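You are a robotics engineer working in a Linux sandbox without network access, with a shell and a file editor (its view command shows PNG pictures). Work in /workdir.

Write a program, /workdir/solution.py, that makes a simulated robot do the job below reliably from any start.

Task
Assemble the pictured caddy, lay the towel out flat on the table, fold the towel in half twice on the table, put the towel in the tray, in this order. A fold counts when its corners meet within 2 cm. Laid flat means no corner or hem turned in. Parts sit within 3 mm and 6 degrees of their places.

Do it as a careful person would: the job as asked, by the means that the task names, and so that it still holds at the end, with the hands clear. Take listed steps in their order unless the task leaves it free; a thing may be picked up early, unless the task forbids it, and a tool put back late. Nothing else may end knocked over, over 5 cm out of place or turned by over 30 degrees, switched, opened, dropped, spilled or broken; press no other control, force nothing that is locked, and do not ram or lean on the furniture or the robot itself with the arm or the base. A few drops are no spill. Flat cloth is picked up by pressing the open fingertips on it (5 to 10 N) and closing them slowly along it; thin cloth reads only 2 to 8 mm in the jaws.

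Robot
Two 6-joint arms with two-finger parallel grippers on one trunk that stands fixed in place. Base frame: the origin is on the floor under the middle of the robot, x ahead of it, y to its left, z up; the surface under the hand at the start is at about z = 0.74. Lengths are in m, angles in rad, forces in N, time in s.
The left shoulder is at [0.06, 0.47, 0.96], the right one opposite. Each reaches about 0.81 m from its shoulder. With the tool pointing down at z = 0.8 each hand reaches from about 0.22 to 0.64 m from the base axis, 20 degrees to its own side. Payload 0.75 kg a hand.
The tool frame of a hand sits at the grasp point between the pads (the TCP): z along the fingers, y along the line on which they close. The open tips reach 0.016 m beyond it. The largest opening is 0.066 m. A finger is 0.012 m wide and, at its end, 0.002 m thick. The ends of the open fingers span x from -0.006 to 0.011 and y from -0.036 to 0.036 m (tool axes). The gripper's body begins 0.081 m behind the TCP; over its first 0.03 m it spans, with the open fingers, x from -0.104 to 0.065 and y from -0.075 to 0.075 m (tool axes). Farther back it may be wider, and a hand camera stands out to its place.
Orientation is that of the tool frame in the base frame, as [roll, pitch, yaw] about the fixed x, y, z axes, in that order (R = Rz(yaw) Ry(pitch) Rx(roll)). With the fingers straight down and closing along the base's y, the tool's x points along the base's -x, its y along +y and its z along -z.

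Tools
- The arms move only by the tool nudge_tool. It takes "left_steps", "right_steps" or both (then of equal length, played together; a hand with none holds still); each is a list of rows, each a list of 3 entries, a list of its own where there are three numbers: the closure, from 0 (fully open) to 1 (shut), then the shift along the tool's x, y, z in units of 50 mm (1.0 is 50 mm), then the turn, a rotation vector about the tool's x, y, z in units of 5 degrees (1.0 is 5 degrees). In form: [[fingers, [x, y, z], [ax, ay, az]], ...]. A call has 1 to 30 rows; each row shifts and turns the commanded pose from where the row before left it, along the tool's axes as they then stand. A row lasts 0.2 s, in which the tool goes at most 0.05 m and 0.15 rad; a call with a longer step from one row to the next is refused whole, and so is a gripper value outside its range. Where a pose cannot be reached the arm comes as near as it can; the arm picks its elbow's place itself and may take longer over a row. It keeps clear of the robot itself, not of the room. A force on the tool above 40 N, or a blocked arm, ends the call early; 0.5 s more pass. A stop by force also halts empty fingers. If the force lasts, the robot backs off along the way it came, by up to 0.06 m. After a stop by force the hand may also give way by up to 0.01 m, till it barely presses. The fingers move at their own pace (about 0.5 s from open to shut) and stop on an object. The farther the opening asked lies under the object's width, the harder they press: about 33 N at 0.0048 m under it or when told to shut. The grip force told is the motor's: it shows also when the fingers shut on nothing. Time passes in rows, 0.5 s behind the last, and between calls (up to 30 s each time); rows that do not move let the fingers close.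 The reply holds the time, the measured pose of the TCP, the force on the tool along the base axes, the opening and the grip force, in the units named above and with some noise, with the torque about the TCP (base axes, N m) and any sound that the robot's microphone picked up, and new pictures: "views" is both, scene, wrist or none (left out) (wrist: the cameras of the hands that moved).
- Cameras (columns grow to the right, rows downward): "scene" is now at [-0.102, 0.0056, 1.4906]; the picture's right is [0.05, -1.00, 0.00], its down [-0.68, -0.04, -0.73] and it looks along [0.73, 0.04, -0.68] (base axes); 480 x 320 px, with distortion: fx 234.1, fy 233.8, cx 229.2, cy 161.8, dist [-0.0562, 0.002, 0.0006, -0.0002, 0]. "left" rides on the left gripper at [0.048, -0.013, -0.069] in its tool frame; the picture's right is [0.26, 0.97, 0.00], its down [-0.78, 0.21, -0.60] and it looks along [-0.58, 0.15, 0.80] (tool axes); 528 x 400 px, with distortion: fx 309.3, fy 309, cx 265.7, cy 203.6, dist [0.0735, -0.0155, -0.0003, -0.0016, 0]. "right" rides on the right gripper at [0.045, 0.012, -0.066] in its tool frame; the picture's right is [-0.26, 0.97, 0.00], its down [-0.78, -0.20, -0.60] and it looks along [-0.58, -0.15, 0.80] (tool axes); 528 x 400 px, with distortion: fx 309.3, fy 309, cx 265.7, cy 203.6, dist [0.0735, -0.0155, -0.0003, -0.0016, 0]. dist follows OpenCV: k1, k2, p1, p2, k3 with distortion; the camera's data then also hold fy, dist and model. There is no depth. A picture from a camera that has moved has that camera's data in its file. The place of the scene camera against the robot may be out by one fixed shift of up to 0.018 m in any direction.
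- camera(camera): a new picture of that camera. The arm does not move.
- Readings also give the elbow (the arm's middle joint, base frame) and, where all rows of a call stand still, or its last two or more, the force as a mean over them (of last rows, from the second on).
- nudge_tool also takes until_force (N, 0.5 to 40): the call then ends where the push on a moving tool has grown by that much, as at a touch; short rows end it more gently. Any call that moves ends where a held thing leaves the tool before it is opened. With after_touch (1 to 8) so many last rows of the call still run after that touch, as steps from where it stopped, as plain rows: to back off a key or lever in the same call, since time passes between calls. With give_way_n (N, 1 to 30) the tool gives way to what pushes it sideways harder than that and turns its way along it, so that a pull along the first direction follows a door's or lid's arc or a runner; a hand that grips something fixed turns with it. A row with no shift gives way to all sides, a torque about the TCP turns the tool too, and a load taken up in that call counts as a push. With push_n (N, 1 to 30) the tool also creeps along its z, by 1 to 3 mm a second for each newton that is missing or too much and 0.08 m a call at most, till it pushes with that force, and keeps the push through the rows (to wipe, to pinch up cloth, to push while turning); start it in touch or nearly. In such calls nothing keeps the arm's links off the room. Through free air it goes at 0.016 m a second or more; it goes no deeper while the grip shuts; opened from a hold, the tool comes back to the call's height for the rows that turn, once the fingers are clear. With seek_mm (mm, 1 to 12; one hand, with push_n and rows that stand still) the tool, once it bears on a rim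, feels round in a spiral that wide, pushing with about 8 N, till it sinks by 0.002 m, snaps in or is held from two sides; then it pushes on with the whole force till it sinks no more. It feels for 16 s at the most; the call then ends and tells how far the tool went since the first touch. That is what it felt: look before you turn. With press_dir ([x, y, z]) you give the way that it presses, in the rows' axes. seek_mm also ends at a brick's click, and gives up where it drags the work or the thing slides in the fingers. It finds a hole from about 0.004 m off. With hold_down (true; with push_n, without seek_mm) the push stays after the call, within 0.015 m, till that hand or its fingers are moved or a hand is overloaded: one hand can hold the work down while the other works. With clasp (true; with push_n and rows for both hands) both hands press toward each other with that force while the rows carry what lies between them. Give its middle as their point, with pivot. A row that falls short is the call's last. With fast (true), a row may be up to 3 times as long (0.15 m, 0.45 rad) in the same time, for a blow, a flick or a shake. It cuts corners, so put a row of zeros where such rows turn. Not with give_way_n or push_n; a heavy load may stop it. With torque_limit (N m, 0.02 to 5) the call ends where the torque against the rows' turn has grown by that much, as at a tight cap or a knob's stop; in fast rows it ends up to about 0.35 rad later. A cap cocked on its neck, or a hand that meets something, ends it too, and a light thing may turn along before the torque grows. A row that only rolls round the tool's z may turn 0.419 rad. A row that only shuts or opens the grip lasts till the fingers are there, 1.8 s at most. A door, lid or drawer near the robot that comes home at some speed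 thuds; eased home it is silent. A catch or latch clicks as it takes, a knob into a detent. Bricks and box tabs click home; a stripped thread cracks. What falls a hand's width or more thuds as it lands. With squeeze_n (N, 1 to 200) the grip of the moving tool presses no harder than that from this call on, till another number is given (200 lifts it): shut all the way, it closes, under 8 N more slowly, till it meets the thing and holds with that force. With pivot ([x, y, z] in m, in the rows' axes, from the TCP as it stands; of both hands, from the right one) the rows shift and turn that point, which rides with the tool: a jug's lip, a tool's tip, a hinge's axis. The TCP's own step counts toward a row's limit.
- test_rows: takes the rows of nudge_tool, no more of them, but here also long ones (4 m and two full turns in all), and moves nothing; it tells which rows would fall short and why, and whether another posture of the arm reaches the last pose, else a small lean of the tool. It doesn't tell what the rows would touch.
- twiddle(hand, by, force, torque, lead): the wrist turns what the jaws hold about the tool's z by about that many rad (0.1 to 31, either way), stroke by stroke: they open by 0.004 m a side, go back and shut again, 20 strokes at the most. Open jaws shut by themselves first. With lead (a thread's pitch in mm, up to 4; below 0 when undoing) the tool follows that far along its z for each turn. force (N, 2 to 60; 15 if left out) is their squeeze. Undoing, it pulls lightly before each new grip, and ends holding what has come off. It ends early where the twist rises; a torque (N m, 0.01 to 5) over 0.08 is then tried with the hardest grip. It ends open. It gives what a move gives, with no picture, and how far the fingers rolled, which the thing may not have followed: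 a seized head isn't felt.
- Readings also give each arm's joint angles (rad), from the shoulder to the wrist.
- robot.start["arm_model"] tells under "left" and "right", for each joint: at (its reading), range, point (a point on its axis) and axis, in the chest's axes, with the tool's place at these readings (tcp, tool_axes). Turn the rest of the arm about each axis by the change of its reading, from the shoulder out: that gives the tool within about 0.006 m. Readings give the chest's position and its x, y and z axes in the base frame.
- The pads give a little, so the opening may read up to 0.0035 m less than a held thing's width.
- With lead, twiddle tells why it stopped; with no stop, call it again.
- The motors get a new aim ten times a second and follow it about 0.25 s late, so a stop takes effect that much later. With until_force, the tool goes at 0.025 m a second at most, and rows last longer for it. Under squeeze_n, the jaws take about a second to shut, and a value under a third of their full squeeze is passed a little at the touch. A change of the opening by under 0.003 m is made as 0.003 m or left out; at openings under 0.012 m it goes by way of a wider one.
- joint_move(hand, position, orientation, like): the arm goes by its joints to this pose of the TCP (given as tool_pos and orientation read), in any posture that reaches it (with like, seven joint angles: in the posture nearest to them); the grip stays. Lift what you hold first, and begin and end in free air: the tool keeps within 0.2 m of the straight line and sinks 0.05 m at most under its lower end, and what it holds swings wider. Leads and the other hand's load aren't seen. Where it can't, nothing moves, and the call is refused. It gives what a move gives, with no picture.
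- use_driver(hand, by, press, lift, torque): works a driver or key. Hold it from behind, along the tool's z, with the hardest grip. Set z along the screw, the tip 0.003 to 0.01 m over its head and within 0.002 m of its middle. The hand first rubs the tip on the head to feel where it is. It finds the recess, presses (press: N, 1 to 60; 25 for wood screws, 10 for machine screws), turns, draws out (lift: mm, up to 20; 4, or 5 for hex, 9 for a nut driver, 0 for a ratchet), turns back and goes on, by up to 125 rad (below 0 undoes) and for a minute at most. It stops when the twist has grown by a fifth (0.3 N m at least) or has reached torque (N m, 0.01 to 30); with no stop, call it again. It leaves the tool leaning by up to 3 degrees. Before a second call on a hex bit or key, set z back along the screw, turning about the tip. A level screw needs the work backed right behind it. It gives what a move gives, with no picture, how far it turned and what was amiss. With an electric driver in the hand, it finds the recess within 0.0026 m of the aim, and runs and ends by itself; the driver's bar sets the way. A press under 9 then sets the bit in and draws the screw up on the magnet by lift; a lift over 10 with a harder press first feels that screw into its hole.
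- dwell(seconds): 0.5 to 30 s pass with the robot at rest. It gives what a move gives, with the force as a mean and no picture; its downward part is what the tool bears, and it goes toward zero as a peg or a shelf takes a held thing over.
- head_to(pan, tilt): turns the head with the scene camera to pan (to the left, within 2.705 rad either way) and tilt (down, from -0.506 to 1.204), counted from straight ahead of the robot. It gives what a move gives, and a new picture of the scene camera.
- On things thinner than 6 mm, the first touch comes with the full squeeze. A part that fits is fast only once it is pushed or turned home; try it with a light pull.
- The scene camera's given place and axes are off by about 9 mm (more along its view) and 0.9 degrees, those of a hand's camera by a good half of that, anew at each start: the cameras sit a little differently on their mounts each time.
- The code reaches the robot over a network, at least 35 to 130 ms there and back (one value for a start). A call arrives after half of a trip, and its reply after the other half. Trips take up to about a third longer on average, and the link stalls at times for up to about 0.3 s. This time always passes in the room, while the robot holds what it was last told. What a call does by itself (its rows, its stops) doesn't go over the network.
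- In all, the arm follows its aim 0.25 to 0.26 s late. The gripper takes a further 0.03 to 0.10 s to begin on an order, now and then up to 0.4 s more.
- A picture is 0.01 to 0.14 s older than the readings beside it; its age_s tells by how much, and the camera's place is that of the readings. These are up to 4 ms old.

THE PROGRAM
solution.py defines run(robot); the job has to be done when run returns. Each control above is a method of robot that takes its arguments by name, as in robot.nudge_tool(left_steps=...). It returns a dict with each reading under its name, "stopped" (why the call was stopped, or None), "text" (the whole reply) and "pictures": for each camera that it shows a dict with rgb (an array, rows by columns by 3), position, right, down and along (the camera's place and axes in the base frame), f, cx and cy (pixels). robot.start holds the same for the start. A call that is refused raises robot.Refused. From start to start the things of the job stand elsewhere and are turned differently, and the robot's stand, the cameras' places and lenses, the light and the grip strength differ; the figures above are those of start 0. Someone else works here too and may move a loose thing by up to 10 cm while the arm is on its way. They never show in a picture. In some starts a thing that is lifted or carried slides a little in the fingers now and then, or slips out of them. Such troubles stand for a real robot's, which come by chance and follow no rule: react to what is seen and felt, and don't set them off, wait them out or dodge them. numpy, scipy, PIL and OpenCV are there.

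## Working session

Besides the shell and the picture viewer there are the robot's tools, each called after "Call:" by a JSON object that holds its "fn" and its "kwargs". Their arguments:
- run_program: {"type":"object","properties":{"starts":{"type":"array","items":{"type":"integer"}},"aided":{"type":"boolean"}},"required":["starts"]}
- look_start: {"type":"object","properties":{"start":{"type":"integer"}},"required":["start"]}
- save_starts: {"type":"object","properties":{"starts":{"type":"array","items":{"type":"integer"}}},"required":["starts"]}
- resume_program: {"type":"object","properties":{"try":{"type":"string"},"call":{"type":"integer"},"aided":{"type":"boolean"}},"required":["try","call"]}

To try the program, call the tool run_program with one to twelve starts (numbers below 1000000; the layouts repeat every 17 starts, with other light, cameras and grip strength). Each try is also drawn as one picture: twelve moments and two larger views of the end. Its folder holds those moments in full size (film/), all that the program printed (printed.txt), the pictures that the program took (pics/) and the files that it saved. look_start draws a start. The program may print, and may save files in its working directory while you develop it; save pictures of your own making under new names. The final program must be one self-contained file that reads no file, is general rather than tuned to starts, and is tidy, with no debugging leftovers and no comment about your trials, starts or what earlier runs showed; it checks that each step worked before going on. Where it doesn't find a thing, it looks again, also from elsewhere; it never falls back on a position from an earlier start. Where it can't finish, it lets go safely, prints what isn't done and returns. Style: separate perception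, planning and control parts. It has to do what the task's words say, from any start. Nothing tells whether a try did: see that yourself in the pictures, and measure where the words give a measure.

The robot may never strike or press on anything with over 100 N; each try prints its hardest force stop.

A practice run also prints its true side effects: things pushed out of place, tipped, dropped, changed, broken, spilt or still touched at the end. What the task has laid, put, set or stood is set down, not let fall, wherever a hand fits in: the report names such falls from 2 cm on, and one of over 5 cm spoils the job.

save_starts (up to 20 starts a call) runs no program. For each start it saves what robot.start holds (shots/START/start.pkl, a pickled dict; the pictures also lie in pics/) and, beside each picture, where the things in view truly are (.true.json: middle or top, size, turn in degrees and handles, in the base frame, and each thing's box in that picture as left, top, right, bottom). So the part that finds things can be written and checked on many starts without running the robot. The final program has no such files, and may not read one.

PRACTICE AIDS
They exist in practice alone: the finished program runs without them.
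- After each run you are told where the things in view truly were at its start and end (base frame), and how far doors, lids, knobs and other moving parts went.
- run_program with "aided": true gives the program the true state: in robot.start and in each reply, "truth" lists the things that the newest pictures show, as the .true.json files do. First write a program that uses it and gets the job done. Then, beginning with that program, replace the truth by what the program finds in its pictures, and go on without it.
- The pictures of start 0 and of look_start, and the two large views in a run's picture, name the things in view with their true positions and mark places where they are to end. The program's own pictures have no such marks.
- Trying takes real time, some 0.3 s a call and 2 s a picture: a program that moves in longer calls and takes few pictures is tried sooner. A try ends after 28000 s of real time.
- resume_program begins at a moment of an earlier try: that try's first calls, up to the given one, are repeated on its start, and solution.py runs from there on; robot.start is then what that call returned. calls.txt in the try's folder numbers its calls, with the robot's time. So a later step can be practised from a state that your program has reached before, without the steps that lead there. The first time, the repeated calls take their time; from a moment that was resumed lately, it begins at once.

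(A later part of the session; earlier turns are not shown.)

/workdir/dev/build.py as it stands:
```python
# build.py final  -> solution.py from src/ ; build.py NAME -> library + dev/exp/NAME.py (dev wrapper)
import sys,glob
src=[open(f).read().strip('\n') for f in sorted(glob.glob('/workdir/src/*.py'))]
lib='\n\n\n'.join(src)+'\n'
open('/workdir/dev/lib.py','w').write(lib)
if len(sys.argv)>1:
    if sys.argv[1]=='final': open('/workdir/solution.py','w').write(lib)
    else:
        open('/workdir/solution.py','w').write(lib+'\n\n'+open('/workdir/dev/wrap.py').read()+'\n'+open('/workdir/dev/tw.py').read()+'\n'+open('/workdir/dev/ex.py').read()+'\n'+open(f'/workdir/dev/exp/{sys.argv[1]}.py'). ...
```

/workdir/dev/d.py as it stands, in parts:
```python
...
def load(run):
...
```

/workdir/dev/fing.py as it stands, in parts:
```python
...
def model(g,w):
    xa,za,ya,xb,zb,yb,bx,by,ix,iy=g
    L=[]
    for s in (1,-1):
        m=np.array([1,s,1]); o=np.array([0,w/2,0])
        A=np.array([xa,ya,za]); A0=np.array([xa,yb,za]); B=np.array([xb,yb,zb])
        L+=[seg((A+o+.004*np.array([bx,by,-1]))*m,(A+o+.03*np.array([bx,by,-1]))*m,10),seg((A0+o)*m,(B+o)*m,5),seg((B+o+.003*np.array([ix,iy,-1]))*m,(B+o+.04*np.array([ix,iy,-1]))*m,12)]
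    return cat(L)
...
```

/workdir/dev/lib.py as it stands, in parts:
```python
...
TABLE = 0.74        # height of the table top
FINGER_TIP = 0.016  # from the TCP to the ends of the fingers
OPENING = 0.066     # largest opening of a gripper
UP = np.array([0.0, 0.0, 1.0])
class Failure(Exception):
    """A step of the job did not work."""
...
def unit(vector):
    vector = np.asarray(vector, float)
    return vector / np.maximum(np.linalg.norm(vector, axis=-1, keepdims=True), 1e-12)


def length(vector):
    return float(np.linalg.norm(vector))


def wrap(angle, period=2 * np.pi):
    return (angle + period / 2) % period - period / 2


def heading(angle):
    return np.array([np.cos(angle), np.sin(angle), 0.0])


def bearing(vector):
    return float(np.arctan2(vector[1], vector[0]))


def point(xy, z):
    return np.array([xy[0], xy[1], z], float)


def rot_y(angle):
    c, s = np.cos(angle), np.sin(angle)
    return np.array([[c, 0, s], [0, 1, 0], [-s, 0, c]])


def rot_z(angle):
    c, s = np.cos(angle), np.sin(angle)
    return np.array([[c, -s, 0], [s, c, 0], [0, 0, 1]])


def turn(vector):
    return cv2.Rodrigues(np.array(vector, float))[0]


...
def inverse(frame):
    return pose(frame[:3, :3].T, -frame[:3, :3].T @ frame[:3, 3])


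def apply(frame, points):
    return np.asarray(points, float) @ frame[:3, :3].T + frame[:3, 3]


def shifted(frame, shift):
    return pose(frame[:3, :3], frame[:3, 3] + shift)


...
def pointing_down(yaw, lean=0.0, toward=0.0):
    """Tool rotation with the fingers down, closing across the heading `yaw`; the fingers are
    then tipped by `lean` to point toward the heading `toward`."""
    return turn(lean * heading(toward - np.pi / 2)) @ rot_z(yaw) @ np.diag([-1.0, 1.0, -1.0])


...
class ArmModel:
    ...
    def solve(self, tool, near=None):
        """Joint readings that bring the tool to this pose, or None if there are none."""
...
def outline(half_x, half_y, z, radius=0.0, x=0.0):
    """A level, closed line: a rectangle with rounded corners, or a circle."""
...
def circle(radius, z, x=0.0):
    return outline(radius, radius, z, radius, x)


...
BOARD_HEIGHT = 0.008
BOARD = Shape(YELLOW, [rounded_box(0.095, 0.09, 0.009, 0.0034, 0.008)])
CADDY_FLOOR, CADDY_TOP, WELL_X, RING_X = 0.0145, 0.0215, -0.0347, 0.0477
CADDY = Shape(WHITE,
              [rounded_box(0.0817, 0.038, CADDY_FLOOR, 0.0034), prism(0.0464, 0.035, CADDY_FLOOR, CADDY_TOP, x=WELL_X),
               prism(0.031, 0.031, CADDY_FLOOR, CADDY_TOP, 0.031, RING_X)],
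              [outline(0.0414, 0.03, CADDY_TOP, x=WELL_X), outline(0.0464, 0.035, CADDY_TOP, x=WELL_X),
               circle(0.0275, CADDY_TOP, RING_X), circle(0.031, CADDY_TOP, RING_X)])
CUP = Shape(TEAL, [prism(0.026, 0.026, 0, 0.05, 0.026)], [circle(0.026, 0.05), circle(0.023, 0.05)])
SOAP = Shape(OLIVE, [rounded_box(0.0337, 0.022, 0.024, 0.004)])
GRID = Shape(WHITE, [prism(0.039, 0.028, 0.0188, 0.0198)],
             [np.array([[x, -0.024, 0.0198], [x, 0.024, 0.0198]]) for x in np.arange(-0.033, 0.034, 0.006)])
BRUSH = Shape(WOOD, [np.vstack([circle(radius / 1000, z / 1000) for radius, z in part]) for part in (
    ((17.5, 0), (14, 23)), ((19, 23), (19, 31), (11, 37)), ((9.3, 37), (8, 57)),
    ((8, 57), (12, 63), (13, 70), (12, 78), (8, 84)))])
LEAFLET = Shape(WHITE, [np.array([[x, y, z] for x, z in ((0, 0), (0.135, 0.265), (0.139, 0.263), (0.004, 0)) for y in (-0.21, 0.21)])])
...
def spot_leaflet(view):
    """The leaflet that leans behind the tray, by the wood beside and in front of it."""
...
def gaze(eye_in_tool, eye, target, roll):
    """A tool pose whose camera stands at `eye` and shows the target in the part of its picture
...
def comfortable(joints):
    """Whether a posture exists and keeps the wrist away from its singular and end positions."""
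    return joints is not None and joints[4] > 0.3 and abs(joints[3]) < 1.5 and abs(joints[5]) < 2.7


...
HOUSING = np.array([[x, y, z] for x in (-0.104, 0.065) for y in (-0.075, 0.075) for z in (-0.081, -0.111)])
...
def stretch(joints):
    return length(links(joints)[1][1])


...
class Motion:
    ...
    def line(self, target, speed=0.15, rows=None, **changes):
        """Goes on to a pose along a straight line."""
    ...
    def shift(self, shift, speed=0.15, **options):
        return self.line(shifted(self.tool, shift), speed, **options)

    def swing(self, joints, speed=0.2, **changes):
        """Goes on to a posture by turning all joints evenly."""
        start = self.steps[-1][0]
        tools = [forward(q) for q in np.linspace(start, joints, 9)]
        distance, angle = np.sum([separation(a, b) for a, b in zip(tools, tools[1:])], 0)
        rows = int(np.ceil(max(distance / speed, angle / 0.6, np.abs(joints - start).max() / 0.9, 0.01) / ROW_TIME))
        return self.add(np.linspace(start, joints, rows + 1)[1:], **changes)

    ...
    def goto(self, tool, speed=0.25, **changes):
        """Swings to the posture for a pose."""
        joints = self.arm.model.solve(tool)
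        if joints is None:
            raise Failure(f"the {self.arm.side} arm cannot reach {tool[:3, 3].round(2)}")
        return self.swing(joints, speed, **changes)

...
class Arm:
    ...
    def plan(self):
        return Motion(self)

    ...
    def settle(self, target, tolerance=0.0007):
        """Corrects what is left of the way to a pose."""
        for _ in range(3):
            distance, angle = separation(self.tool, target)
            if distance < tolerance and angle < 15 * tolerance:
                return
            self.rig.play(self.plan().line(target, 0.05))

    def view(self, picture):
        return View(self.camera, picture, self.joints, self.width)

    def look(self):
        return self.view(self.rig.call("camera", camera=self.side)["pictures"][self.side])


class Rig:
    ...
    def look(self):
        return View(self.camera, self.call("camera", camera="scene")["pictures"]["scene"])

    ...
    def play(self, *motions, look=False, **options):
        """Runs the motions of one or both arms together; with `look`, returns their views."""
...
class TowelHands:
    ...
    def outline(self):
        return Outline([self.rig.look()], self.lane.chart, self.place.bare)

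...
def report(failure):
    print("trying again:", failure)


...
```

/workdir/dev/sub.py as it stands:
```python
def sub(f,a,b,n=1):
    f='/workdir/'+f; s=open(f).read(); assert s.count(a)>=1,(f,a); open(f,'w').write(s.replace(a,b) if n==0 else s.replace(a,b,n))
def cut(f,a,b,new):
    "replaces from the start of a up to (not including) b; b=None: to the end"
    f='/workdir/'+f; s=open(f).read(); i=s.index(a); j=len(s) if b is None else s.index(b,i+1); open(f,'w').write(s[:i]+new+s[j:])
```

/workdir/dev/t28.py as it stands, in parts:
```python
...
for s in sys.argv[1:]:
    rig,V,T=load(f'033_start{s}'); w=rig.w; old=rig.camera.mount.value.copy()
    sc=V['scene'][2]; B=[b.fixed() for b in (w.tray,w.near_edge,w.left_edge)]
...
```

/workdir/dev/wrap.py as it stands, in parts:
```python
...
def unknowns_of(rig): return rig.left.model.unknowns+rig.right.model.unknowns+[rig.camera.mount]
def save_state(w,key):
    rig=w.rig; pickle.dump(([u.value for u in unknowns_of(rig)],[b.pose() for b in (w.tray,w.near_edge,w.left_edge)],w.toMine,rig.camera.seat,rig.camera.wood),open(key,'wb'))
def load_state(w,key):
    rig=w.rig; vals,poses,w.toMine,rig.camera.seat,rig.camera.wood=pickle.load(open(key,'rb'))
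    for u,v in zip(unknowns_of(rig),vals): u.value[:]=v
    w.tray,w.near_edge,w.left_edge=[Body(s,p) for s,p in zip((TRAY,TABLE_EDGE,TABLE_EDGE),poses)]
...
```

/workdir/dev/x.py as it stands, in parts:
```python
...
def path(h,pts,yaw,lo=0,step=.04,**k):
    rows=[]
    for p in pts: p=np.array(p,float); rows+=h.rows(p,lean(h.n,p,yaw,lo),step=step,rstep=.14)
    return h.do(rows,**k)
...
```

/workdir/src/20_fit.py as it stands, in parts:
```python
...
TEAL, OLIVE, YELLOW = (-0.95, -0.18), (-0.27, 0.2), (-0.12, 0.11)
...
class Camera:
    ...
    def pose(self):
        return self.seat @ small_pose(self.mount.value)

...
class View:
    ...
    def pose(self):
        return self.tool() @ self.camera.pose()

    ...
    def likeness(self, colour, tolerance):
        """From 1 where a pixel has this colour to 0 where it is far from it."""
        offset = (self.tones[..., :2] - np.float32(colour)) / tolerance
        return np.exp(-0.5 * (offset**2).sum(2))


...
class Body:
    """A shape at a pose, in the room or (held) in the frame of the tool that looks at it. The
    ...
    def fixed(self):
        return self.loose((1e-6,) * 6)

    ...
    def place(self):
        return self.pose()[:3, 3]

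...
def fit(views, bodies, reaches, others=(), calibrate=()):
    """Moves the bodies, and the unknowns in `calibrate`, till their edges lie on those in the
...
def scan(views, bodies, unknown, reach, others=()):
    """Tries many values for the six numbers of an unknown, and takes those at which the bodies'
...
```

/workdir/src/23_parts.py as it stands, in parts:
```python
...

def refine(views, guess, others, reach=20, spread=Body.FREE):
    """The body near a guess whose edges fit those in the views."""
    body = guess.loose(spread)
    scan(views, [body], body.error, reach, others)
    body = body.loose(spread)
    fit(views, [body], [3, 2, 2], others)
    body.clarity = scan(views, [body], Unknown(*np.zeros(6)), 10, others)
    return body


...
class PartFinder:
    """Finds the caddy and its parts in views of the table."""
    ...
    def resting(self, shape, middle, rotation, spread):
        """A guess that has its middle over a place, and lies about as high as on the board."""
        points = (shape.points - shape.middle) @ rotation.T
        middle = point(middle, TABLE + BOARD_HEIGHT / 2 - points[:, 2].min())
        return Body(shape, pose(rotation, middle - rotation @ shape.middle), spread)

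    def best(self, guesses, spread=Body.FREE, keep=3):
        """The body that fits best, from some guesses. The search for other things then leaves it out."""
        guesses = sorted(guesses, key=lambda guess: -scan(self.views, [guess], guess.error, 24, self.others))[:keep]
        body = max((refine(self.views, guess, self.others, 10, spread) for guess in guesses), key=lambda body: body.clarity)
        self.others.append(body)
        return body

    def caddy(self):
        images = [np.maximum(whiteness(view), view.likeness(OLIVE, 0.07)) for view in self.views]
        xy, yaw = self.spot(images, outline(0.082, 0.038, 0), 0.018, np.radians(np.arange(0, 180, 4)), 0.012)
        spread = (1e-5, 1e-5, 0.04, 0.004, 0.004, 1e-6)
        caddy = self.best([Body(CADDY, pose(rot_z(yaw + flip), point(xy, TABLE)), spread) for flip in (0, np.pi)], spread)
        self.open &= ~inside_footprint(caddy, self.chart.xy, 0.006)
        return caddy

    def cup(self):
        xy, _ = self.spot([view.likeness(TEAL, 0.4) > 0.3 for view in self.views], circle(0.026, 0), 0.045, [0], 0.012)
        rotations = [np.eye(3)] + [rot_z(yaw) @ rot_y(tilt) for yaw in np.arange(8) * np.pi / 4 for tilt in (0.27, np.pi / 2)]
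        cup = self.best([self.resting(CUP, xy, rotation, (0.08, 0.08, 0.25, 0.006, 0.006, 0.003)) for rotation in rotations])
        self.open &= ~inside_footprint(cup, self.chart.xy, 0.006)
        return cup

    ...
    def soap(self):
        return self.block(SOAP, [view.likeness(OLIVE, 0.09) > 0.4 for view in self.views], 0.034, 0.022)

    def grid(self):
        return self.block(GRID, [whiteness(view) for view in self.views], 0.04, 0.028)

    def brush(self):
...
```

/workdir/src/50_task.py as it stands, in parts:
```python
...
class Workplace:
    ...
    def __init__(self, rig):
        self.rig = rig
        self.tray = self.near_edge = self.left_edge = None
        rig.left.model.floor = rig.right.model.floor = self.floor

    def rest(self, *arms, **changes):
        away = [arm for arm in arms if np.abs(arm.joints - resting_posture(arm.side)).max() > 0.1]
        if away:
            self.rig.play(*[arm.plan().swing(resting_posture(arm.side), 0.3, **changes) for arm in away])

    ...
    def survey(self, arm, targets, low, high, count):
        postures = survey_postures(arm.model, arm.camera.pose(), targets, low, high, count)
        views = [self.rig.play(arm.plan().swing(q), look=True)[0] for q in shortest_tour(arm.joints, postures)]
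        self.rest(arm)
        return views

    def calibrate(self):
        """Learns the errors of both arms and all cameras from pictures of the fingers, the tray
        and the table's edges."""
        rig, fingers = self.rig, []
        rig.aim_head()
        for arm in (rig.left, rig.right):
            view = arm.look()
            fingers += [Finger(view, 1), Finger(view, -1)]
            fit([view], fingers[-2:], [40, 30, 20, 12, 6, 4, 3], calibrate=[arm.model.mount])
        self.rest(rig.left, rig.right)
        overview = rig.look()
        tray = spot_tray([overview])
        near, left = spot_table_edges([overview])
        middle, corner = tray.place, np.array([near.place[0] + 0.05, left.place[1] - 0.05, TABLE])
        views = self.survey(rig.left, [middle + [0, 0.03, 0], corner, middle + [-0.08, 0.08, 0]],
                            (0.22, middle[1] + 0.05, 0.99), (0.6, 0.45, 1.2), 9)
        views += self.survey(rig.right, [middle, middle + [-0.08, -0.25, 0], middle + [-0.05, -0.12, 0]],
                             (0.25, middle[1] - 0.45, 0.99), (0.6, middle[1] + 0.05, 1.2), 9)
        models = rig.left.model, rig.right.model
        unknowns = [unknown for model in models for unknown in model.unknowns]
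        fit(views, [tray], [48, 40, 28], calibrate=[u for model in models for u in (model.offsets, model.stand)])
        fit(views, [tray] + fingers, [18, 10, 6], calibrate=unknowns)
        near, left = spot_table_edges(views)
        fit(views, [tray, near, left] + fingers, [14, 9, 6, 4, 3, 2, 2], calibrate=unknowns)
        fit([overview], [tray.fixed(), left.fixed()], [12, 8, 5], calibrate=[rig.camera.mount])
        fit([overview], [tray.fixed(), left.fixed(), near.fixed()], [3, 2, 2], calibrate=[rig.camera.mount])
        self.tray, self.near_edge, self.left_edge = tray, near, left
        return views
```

```bash
cd /workdir/dev; cat > ../src/34_grasps.py <<'E'
# ======================================================================================
# Planning: how to hold, carry and set down the parts of the caddy
# ======================================================================================

class Part:
    """A part of the caddy. Its `seat` is given in the caddy's frame, and lies `sunk` below the
    rim round it. Each of its `grips` is a height on it and its width there."""

    def __init__(self, name, shape, seat, sunk, grips, is_round):
        self.name, self.shape, self.seat, self.sunk = name, shape, pose(position=seat), sunk
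        self.grips, self.is_round = grips, is_round

    def twins(self, frame):
        """The poses in which the part looks as it does at this one."""
        return [frame @ pose(rot_z(spin)) for spin in np.linspace(0, 2 * np.pi, 24 if self.is_round else 2, endpoint=False)]

    def holds(self):
        """The ways to hold it, each with a cost, the part's pose in the tool frame and its width.
        The hand's camera sees more of a part that leans away from it."""
        pitches = np.arange(-2.2, 2.21, 0.1) if self.is_round else np.arange(-0.5, 0.51, 0.1)
        for (height, width), pitch in itertools.product(self.grips, pitches):
            rotation = rot_y(-pitch) @ pointing_down(0.0)
            hold = pose(rotation, [0.003, 0, FINGER_TIP - GRIP_DEPTH] - height * rotation[:, 2])
            yield abs(pitch) * (1.0 if pitch > 0 else 2.0), hold, width


GRIP_DEPTH = 0.008  # how far the fingertips reach past the place at which they grip
PARTS = [Part("soap grid", GRID, (WELL_X, 0, CADDY_FLOOR), CADDY_TOP - CADDY_FLOOR, [(0.019, 0.056)], False),
         Part("cup", CUP, (RING_X, 0, CADDY_FLOOR), CADDY_TOP - CADDY_FLOOR, [(0.038, 0.052)], True),
         Part("soap", SOAP, (WELL_X, 0, CADDY_FLOOR + 0.02), 0.0, [(0.016, 0.044)], False),
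         Part("brush", BRUSH, (RING_X, 0, CADDY_FLOOR + 0.003), 0.047, [(0.07, 0.026), (0.027, 0.038)], True)]
FACES = np.array([np.cos(rise) * heading(way) + np.sin(rise) * UP
                  for rise in (0, 0.47) for way in np.arange(16) * np.pi / 8] + [UP, -UP])


def opening_for(width):
    return min(OPENING, width + 0.022)


def gripper_points(opening):
    """Points all over the gripper, in the tool frame."""
    fingers = [[x, side * (opening / 2 + y), FINGER_TIP - up] for side in (1, -1)
               for up in (0, 0.008, 0.017, 0.028, 0.04, 0.055, 0.075)
               for x in np.linspace(-0.003 - 0.35 * up, 0.01 + 0.2 * up, 3) for y in (0, 0.003 + 0.42 * up)]
    body = itertools.product(np.linspace(-0.104, 0.065, 7), np.linspace(-0.075, 0.075, 6), [-0.081])
    wrist = [circle(0.06, z)[::4] for z in (-0.15, -0.2)]
    return np.vstack([fingers, list(body), HOUSING, *wrist])


class Room:
    """The free space over the table and between some bodies."""

    def __init__(self, model, bodies):
        self.model, self.blocks = model, []
        for body in bodies:
            frame, points = body.pose(), np.vstack([body.shape.points, body.shape.points * [1, 1, 0]])
            normals = FACES @ frame[:3, :3].T
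            self.blocks.append((normals, (points @ FACES.T).max(0) + normals @ frame[:3, 3]))

    def clearance(self, points):
        gaps = [(points @ normals.T - limits).max(1).min() for normals, limits in self.blocks]
        return min(points[:, 2].min() - TABLE, *gaps)

    def effort(self, tool, points):
        """How awkward it is to bring the gripper to a pose; infinite if it can't be done."""
        if abs(tool[2, 1]) > 0.35 or tool[2, 2] > -0.3:
            return np.inf
        joints = self.model.solve(tool)
        if not comfortable(joints) or self.model.solve(shifted(tool, 0.03 * UP)) is None:
            return np.inf
        clearance = min(self.clearance(apply(tool, points - [0, 0, back])) for back in (0, 0.025))
        if clearance < 0.002:
            return np.inf
        return (0.1 * abs(joints[5]) + 0.2 * abs(joints[3]) + 1.5 * abs(tool[2, 1]) + 15 * max(0, stretch(joints) - 0.57)
                + 60 * max(0, 0.012 - clearance))

    def easiest(self, frames, hold, points):
        """The least effort for holding a part at one of some poses, and that pose."""
        return min(((self.effort(frame @ inverse(hold), points), frame) for frame in frames), key=lambda entry: entry[0])

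    def transfer(self, part, start, goal):
        """The easiest way to take a part from one pose to another: the hold, the part's width in it,
        and the twins of the two poses that go with it. None if there is no way."""
        rolls = [0] if part.is_round else [0, -0.07, 0.07, -0.15, 0.15, -0.3, 0.3]
        pivot = pose(position=part.grips[0][0] * UP)
        starts = [twin @ pivot @ pose(turn([roll, 0, 0])) @ inverse(pivot) for twin in part.twins(start) for roll in rolls]
        least, best = np.inf, None
        for cost, hold, width in sorted(part.holds(), key=lambda entry: entry[0]):
            if cost < least:
                points = gripper_points(opening_for(width))
                taking, taken = self.easiest(starts, hold, points)
                setting, put = self.easiest(part.twins(goal), hold, points) if cost + taking < least else (np.inf, None)
                if cost + taking + setting < least:
                    least, best = cost + taking + setting, (hold, width, taken, put)
        return best

    def stopover(self, part, start, goal, spots):
        """A transfer that lays a part down at one of some spots, from where it can go on to its goal."""
        tilts = [np.pi / 2 + 0.1 * (part.shape is BRUSH)] if part.is_round else [0.0]
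        for spot, tilt, yaw in itertools.product(spots, tilts, np.pi + np.array([0, 1, -1, 2, -2, 3, -3]) * np.pi / 6):
            frame = lying(part.shape, spot, rot_z(yaw) @ rot_y(tilt), TABLE)
            if self.clearance(apply(frame, part.shape.points) + 0.03 * UP) > 0.025 and self.transfer(part, frame, goal):
                if plan := self.transfer(part, start, frame):
                    return plan
        raise Failure(f"the {part.name} is out of reach")

    def raised(self, joints, points, level):
        """A posture above this one in which the points on the tool are no lower than a level."""
        tool = self.model.tool(joints)
        rise = max(0.0, level - apply(tool, points)[:, 2].min())
        inward = unit((self.model.shoulder - tool)[:3, 3] * [1, 1, 0])
        for drawn_in in np.arange(0, 0.06, 0.005):
            if (lifted := self.model.solve(shifted(tool, rise * UP + drawn_in * inward), joints)) is not None:
                return lifted
        raise Failure("the hand cannot be raised")

    def route(self, start, end, points):
        """Two postures, straight above the given ones, between which the arm can swing freely."""
        for level in TABLE + np.arange(0.03, 0.2, 0.01):
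            ends = [self.raised(joints, points, level) for joints in (start, end)]
            if all(self.clearance(apply(self.model.tool(joints), points)) > 0.012 for joints in np.linspace(*ends, 20)):
                break
        return ends
E
cat > ../src/52_caddy.py <<'E'
# ======================================================================================
# The task: the caddy
# ======================================================================================

TRACKED = (0.04, 0.04, 0.05, 0.004, 0.004, 0.0015)   # how far a thing may lie from where it was last seen
STANDING = (1e-5, 1e-5, 0.02, 0.002, 0.002, 0.0007)  # the same for the caddy
IN_HAND = (0.03, 0.08, 0.02, 0.003, 0.0005, 0.002)   # and for a part between the fingers
CLEAR = 0.07  # the least clarity of a body that is truly there


class Assembly:
    """Puts the parts into the caddy with the right hand."""

    def __init__(self, place):
        self.place, self.rig, self.arm = place, place.rig, place.rig.right
        self.caddy = self.fixtures = self.load = self.taken_at = None
        self.bodies, self.seated = {}, {}

    def others(self, *without):
        return [body for body in [self.caddy, *self.fixtures, *self.bodies.values()] if body not in without]

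    def room(self, *without):
        return Room(self.arm.model, self.others(*without))

    def survey(self, swerve=0.0):
        """Finds the caddy and all parts, from above."""
        self.place.rest(self.arm, opening=OPENING)
        overview, middle = self.rig.look(), np.array([0.52, self.place.tray.place[1] - 0.28])
        views = [overview]
        for x, side in ((0.35, 1), (0.49, 1), (0.63, 1), (0.63, -1), (0.49, -1), (0.35, -1)):
            target = np.array([x, middle[1] + 0.04 * side, TABLE])
            tool = gaze(self.arm.camera.pose(), target + [-0.1 - 0.3 * (x - 0.35), 0.08 * side, 0.29], target, swerve)
            views += self.rig.play(self.arm.plan().goto(tool), look=True)
        self.fixtures = [self.place.tray, self.place.leaflet]
        finder = PartFinder(views, self.fixtures, self.place.bare, middle)
        self.fixtures.append(finder.board())
        self.caddy = finder.caddy(self.caddy)
        self.bodies = {part: Body(part.shape, self.caddy.pose() @ frame) for part, frame in self.seated.items()}
        finder.others += self.bodies.values()
        for part, find in ((PARTS[1], finder.cup), (PARTS[2], finder.soap), (PARTS[0], finder.grid), (PARTS[3], finder.brush)):
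            if part not in self.seated:
                self.bodies[part] = find()

    def go(self, tool, room, opening=None, look=False):
        """Takes the hand, with its load, over the things on the table to a pose."""
        arm = self.arm
        points = gripper_points(max(arm.width, opening or 0))
        if self.load:
            points = np.vstack([points, apply(self.load.pose(), np.vstack([self.load.shape.points, self.load.shape.points * [1, 1, 0]]))])
        joints = arm.model.solve(tool)
        if joints is None:
            raise Failure("a place by the caddy is out of reach")
        up, over = room.route(arm.joints, joints, points)
        motion = arm.plan().line(arm.model.tool(up), 0.1).swing(over, opening=opening).line(tool, 0.1)
        return self.rig.play(motion, look=look)

    def backed_off(self, tool):
        for back in (0.07, 0.055, 0.04):
            if comfortable(self.arm.model.solve(behind := tool @ pose(position=(back / 4, 0, -back)))):
                return behind
        return shifted(tool, 0.03 * UP)

    def track(self, part, views):
        """Brings the pose of a part up to date."""
        body = self.bodies[part]
        body = self.bodies[part] = refine(views, body, self.others(body), 40, TRACKED)
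        if body.clarity < CLEAR:
            raise Failure(f"the {part.name} is not where it was seen")
        return body

    def pick_up(self, part, hold, width, frame):
        arm, before = self.arm, self.bodies[part].pose()
        views = self.go(self.backed_off(frame @ inverse(hold)), self.room(), opening_for(width), look=True)
        body = self.track(part, views)
        change = body.pose()[:3, :3] @ before[:3, :3].T
        if part.is_round:
            change = turn(np.cross(before[:3, 2], body.pose()[:3, 2]))
        grip = -(inverse(hold)[:3, 3] @ UP) * -UP
        rotation = change @ frame[:3, :3]
        frame = pose(rotation, apply(body.pose(), grip) - rotation @ grip + apply(frame, grip) - apply(before, grip))
        tool = frame @ inverse(hold)
        self.rig.play(arm.plan().line(tool @ pose(position=(0, 0, -0.03)), 0.1).line(tool, 0.05))
        arm.settle(tool, 0.0015)
        self.rig.grip([arm], 0.0, 4)
        self.load, self.taken_at = Body(part.shape, hold, IN_HAND, held=True), arm.tool
        del self.bodies[part]
        self.rig.play(arm.plan().shift(0.02 * UP, 0.06))
        if abs(arm.width + 0.0015 - width) > 0.005:
            raise Failure(f"the {part.name} was not caught")

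    def check_load(self, part, views):
        """Measures how the part lies in the fingers."""
        self.load = refine(views, self.load, [], 60, IN_HAND)
        if self.load.clarity < CLEAR:
            raise Failure(f"the {part.name} has slipped in the fingers")

    def tool_for(self, part, goal):
        """The tool pose, near the present one, that has the load at a twin of a pose."""
        held = self.arm.tool @ self.load.pose()
        spin = bearing((inverse(goal) @ held)[:3, 0])
        spin = spin if part.is_round else np.round(spin / np.pi) * np.pi
        return goal @ pose(rot_z(spin)) @ inverse(self.load.pose())

    def beside(self, tool):
        """A pose next to this one, from which the hand's camera sees the caddy past the load."""
        camera = tool @ self.arm.camera.pose()
        sight = camera[:3, :3] @ [0.45, -0.33, 1.0]
        return shifted(tool, self.caddy.middle - camera[:3, 3] - sight * (self.caddy.middle - camera[:3, 3])[2] / sight[2])

    def insert(self, part, goal):
        """Sets the load into its seat."""
        arm, room = self.arm, self.room()
        top = max([TABLE + CADDY_TOP] + [apply(self.bodies[p].pose(), p.shape.points)[:, 2].max() for p in self.seated])
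        hover = shifted(goal, (top + 0.018 - goal[2, 3]) * UP) @ inverse(self.load.pose())
        beside = self.beside(hover)
        views = self.go(beside if comfortable(arm.model.solve(beside)) else hover, room, look=True)
        self.check_load(part, views)
        before = self.caddy.pose()
        self.caddy = refine(views, self.caddy, [self.load, *self.bodies.values()], 25, STANDING)
        if self.caddy.clarity < CLEAR:
            raise Failure("the caddy is not where it was seen")
        goal = self.caddy.pose() @ inverse(before) @ goal
        above = shifted(goal, (part.sunk + 0.005) * UP)
        tool = self.tool_for(part, above)
        views = self.rig.play(arm.plan().line(shifted(tool, (arm.tool - tool)[2, 3] * UP), 0.1).line(tool, 0.05), look=True)
        self.check_load(part, views)
        arm.settle(self.tool_for(part, above), 0.0005)
        tool = self.tool_for(part, goal)
        self.rig.play(arm.plan().line(shifted(tool, -0.001 * UP), 0.03))
        arm.settle(shifted(tool, -0.001 * UP), 0.0015)
        if arm.tool[2, 3] - tool[2, 3] > 0.004:
            raise Failure(f"the {part.name} does not go into its seat")

    def set_free(self, part):
        """Opens the fingers, backs off and looks where the part has come to rest."""
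        arm, tool = self.arm, self.arm.tool
        self.bodies[part], self.load = Body(part.shape, tool @ self.load.pose()), None
        self.rig.grip([arm], opening_for(arm.width), 4)
        motion = arm.plan().line(tool @ pose(position=(0, 0, -0.03)), 0.06).line(self.backed_off(tool), 0.1)
        return self.rig.play(motion, look=True)

    def sits(self, part):
        """Whether a part is well within what is allowed of its seat."""
        frame = inverse(self.caddy.pose() @ part.seat) @ self.bodies[part].pose()
        offset = apply(frame, part.shape.middle) - part.shape.middle
        spin = 0.0 if part.is_round else wrap(bearing(frame[:3, 0]), np.pi)
        return length(offset[:2]) < 0.0023 and abs(offset[2]) < 0.003 and frame[2, 2] > np.cos(0.08) and abs(spin) < 0.07

    def move(self, part):
        """Takes a part to its seat, or to a place from where it can be taken there."""
        body, goal = self.bodies[part], self.caddy.pose() @ part.seat
        if min(body.clarity, self.caddy.clarity) < CLEAR:
            raise Failure(f"the {part.name} or the caddy was not found")
        room = self.room(body)
        direct = room.transfer(part, body.pose(), goal)
        spots = [body.middle[:2] * [0, 1] + [x, y] for y in np.arange(0, -0.3, -0.04) for x in (0.5, 0.44)]
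        hold, width, start, end = direct or room.stopover(part, body.pose(), goal, spots)
        self.pick_up(part, hold, width, start)
        if direct:
            self.insert(part, end)
        else:
            self.go(shifted(end @ inverse(hold), 0.015 * UP), room)
            self.rig.play(self.arm.plan().line(end @ inverse(hold), 0.03))
        views = self.set_free(part)
        if direct:
            self.caddy = refine(views, self.caddy, self.bodies.values(), 25, STANDING)
        self.track(part, views)
        if self.sits(part):
            self.seated[part] = inverse(self.caddy.pose()) @ self.bodies[part].pose()

    def put_back(self):
        """Sets whatever the hand holds down where it was taken, and raises the hand."""
        arm = self.arm
        with contextlib.suppress(Failure):
            if self.load and arm.width > 0.01:
                self.go(shifted(self.taken_at, 0.015 * UP), self.room())
                self.rig.play(arm.plan().line(self.taken_at, 0.03))
        self.load = None
        self.rig.grip([arm], opening_for(arm.width), 4)
        self.rig.play(arm.plan().line(arm.model.tool(Room(arm.model, []).raised(arm.joints, gripper_points(OPENING), TABLE + 0.12)), 0.1))

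    def assemble(self):
        self.survey()
        for part in PARTS:
            for attempt in range(6):
                if part in self.seated:
                    break
                try:
                    self.move(part)
                except Failure as failure:
                    report(failure)
                    self.put_back()
                    self.survey(0.5 * (-1)**attempt)
            if part not in self.seated:
                raise Failure(f"the {part.name} could not be put in its place")
        self.put_back()
        self.place.rest(self.arm, opening=OPENING)
E
cat > e.py <<'E'
from sub import *
sub('src/23_parts.py','''def refine(''','''def lying(shape, middle, rotation, level):
    """The pose in which a shape has its middle over a place and its lowest point on a level."""
    points = np.vstack([shape.points, shape.points * [1, 1, 0]]) - shape.middle
    return pose(rotation, point(middle, level - (points @ rotation.T)[:, 2].min()) - rotation @ shape.middle)


def refine(''')
cut('src/23_parts.py','''        points = (shape.points - shape.middle) @ rotation.T''','    def best(','''        return Body(shape, lying(shape, middle, rotation, TABLE + BOARD_HEIGHT / 2), spread)

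''')
cut('src/23_parts.py','    def caddy(self):','        images =','''    def board(self):
        images = [view.likeness(YELLOW, 0.07) > 0.4 for view in self.views]
        xy, yaw = self.spot(images, outline(0.095, 0.09, 0), BOARD_HEIGHT, np.radians(np.arange(0, 180, 4)), 0.02)
        return Body(BOARD, pose(rot_z(yaw), point(xy, TABLE)))

    def caddy(self, before=None):
        """If the caddy was seen before, its ring still points the same way."""
''')
sub('src/23_parts.py','''        caddy = self.best([Body(CADDY, pose(rot_z(yaw + flip), point(xy, TABLE)), spread) for flip in (0, np.pi)], spread)''','''        yaws = [yaw, yaw + np.pi] if before is None else [before.yaw + wrap(yaw - before.yaw, np.pi)]
        caddy = self.best([Body(CADDY, pose(rot_z(yaw), point(xy, TABLE)), spread) for yaw in yaws], spread)''')
cut('src/50_task.py','        fit([overview], [tray.fixed(), left.fixed()], [12','        return views','''        landmarks = [body.fixed() for body in (tray, near, left)]
        scan([overview], landmarks, rig.camera.mount, 20)
        fit([overview], landmarks, [3, 2, 2], calibrate=[rig.camera.mount])
        self.tray, self.near_edge, self.left_edge = tray, near, left
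        self.leaflet = spot_leaflet(overview)
''')
sub('src/50_task.py','self.tray = self.near_edge = self.left_edge = None','self.tray = self.near_edge = self.left_edge = self.leaflet = None')
sub('src/52_caddy.py','grip = -(inverse(hold)[:3, 3] @ UP) * -UP','grip = inverse(hold)[2, 3] * UP')
sub('dev/wrap.py',"        load_state(w,key)\n","        load_state(w,key); w.leaflet=Body(LEAFLET,pickle.load(open(key+'l','rb'))) if os.path.exists(key+'l') else spot_leaflet(rig.look())\n")
sub('dev/wrap.py',"        save_state(w,key)\n","        save_state(w,key); pickle.dump(w.leaflet.pose(),open(key+'l','wb'))\n")
E
python e.py; python build.py; cat > t29.py <<'E'
# fixes the scene calibration in the caches, and plans the transfers
from d import *
for s in sys.argv[1:]:
    rig,V,T=load(f'033_start{s}'); w=rig.w; sc=V['scene'][2]; B=[b.fixed() for b in (w.tray,w.near_edge,w.left_edge)]
    rig.camera.mount.value[:]=0; scan([sc],B,rig.camera.mount,20); fit([sc],B,[3,2,2],calibrate=[rig.camera.mount])
    key=f'cache/h{s}.pkl'; d=list(pickle.load(open(key,'rb'))); d[0][-1]=rig.camera.mount.value.copy(); pickle.dump(d,open(key,'wb'))
    w.leaflet=spot_leaflet(sc); pickle.dump(w.leaflet.pose(),open(key+'l','wb'))
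    views=[v for v in V['right'][2:]]+[sc]
    f=PartFinder(views,[w.tray,w.leaflet],w.bare,np.array([.52,w.tray.place[1]-.28])); board=f.board(); caddy=f.caddy()
    B=dict(zip((1,2,0,3),(f.cup(),f.soap(),f.grid(),f.brush())))
    pickle.dump([b.pose() for b in (board,caddy,*[B[i] for i in range(4)])],open(f'cache/parts{s}.pkl','wb'))
    print(s,[round(b.clarity,2) for b in B.values()])
E
python t29.py 0 2 3 4 6 7 9 11 12 13 14 16
cat > t30.py <<'E'
from d import *
for s in sys.argv[1:]:
    rig,V,T=load(f'033_start{s}'); w=rig.w; w.leaflet=Body(LEAFLET,pickle.load(open(f'cache/h{s}.pkll','rb')))
    P=pickle.load(open(f'cache/parts{s}.pkl','rb')); board,caddy=Body(BOARD,P[0]),Body(CADDY,P[1]); B={p:Body(p.shape,x) for p,x in zip(PARTS,P[2:])}
    m=rig.right.model; out=[]; t0=time.time()
    for p in PARTS:
        b=B.pop(p); room=Room(m,[w.tray,w.leaflet,board,caddy,*B.values()]); goal=caddy.pose()@p.seat; start=b.pose()
        for k in range(2):
            pl=direct=room.transfer(p,start,goal)
            if not pl: pl=room.stopover(p,start,goal,[b.middle[:2]*[0,1]+[x,y] for y in np.arange(0,-.3,-.04) for x in (.5,.44)])
            hold,width,a,e=pl; Ta,Te=a@inverse(hold),e@inverse(hold); qa,qe=m.solve(Ta),m.solve(Te); G=gripper_points(opening_for(width))
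            out.append('%s%s a%.1f w%d [q6 %.1f s%.2f c%d r%.2f > q4 %.1f q5 %.1f q6 %.1f c%d]'%(p.name[-4:],'' if direct else '*%s'%e[:2,3].round(2),np.arctan2(hold[0,2],-hold[2,2]),width*1000,qa[5],stretch(qa),room.clearance(apply(Ta,G))*1000,Ta[2,1],*qe[3:],room.clearance(apply(Te,G))*1000))
            if direct: break
            start=e
        B[p]=Body(p.shape,goal)
    print(s,' '.join(out).replace('0.','.'),round(time.time()-t0,1))
E
python t30.py 0 2 3 4 6 7 9 11 12 13 14 16
```

```text
0 [0.18, 0.23, 0.19, 0.12]
2 [0.17, 0.23, 0.17, 0.17]
3 [0.19, 0.2, 0.13, 0.13]
4 [0.19, 0.25, 0.18, 0.14]
6 [0.18, 0.24, 0.2, 0.17]
7 [0.19, 0.22, 0.21, 0.2]
9 [0.2, 0.24, 0.18, 0.13]
11 [0.19, 0.26, 0.16, 0.13]
12 [0.19, 0.23, 0.19, 0.12]
13 [0.17, 0.22, 0.17, 0.13]
14 [0.19, 0.27, 0.2, 0.17]
16 [0.17, 0.27, 0.18, 0.17]
0 grid a-.0 w56 [q6 1.6 s.38 c9 r-.01 > q4 .0 q5 .5 q6 -1.3 c4] cup a.0 w52 [q6 -.1 s.41 c26 r.01 > q4 .0 q5 .6 q6 .4 c12] soap a-.0 w44 [q6 -1.4 s.53 c7 r.07 > q4 .0 q5 .6 q6 -1.3 c8] rush*[ .54 -.62] a1.8 w38 [q6 -2.2 s.58 c3 r.08 > q4 -.1 q5 1.0 q6 -.8 c10] rush a.8 w26 [q6 -2.5 s.39 c4 r.00 > q4 .0 q5 1.5 q6 -.0 c13] 0.6
2 grid a-.0 w56 [q6 .0 s.36 c6 r-.09 > q4 -.0 q5 .6 q6 .7 c4] cup a.0 w52 [q6 -.1 s.53 c16 r.00 > q4 -.0 q5 .6 q6 -.1 c12] soap a-.0 w44 [q6 1.3 s.55 c8 r-.11 > q4 -.0 q5 .7 q6 .7 c8] rush*[ .54 -.61] a1.2 w38 [q6 2.7 s.54 c10 r-.25 > q4 .7 q5 .6 q6 -1.7 c8] rush a.8 w26 [q6 -2.6 s.38 c3 r.00 > q4 .0 q5 1.6 q6 -.1 c13] 0.8Traceback (most recent call last):
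  File "/workdir/dev/t30.py", line 10, in <module>
    if not pl: pl=room.stopover(p,start,goal,[b.middle[:2]*[0,1]+[x,y] for y in np.arange(0,-.3,-.04) for x in (.5,.44)])
                  ~~~~~~~~~~~~~^^^^^^^^^^^^^^^^^^^^^^^^^^^^^^^^^^^^^^^^^^^^^^^^^^^^^^^^^^^^^^^^^^^^^^^^^^^^^^^^^^^^^^^^^^
  File "/workdir/dev/lib.py", line 1323, in stopover
    raise Failure(f"the {part.name} is out of reach")
lib.Failure: the soap is out of reach
```

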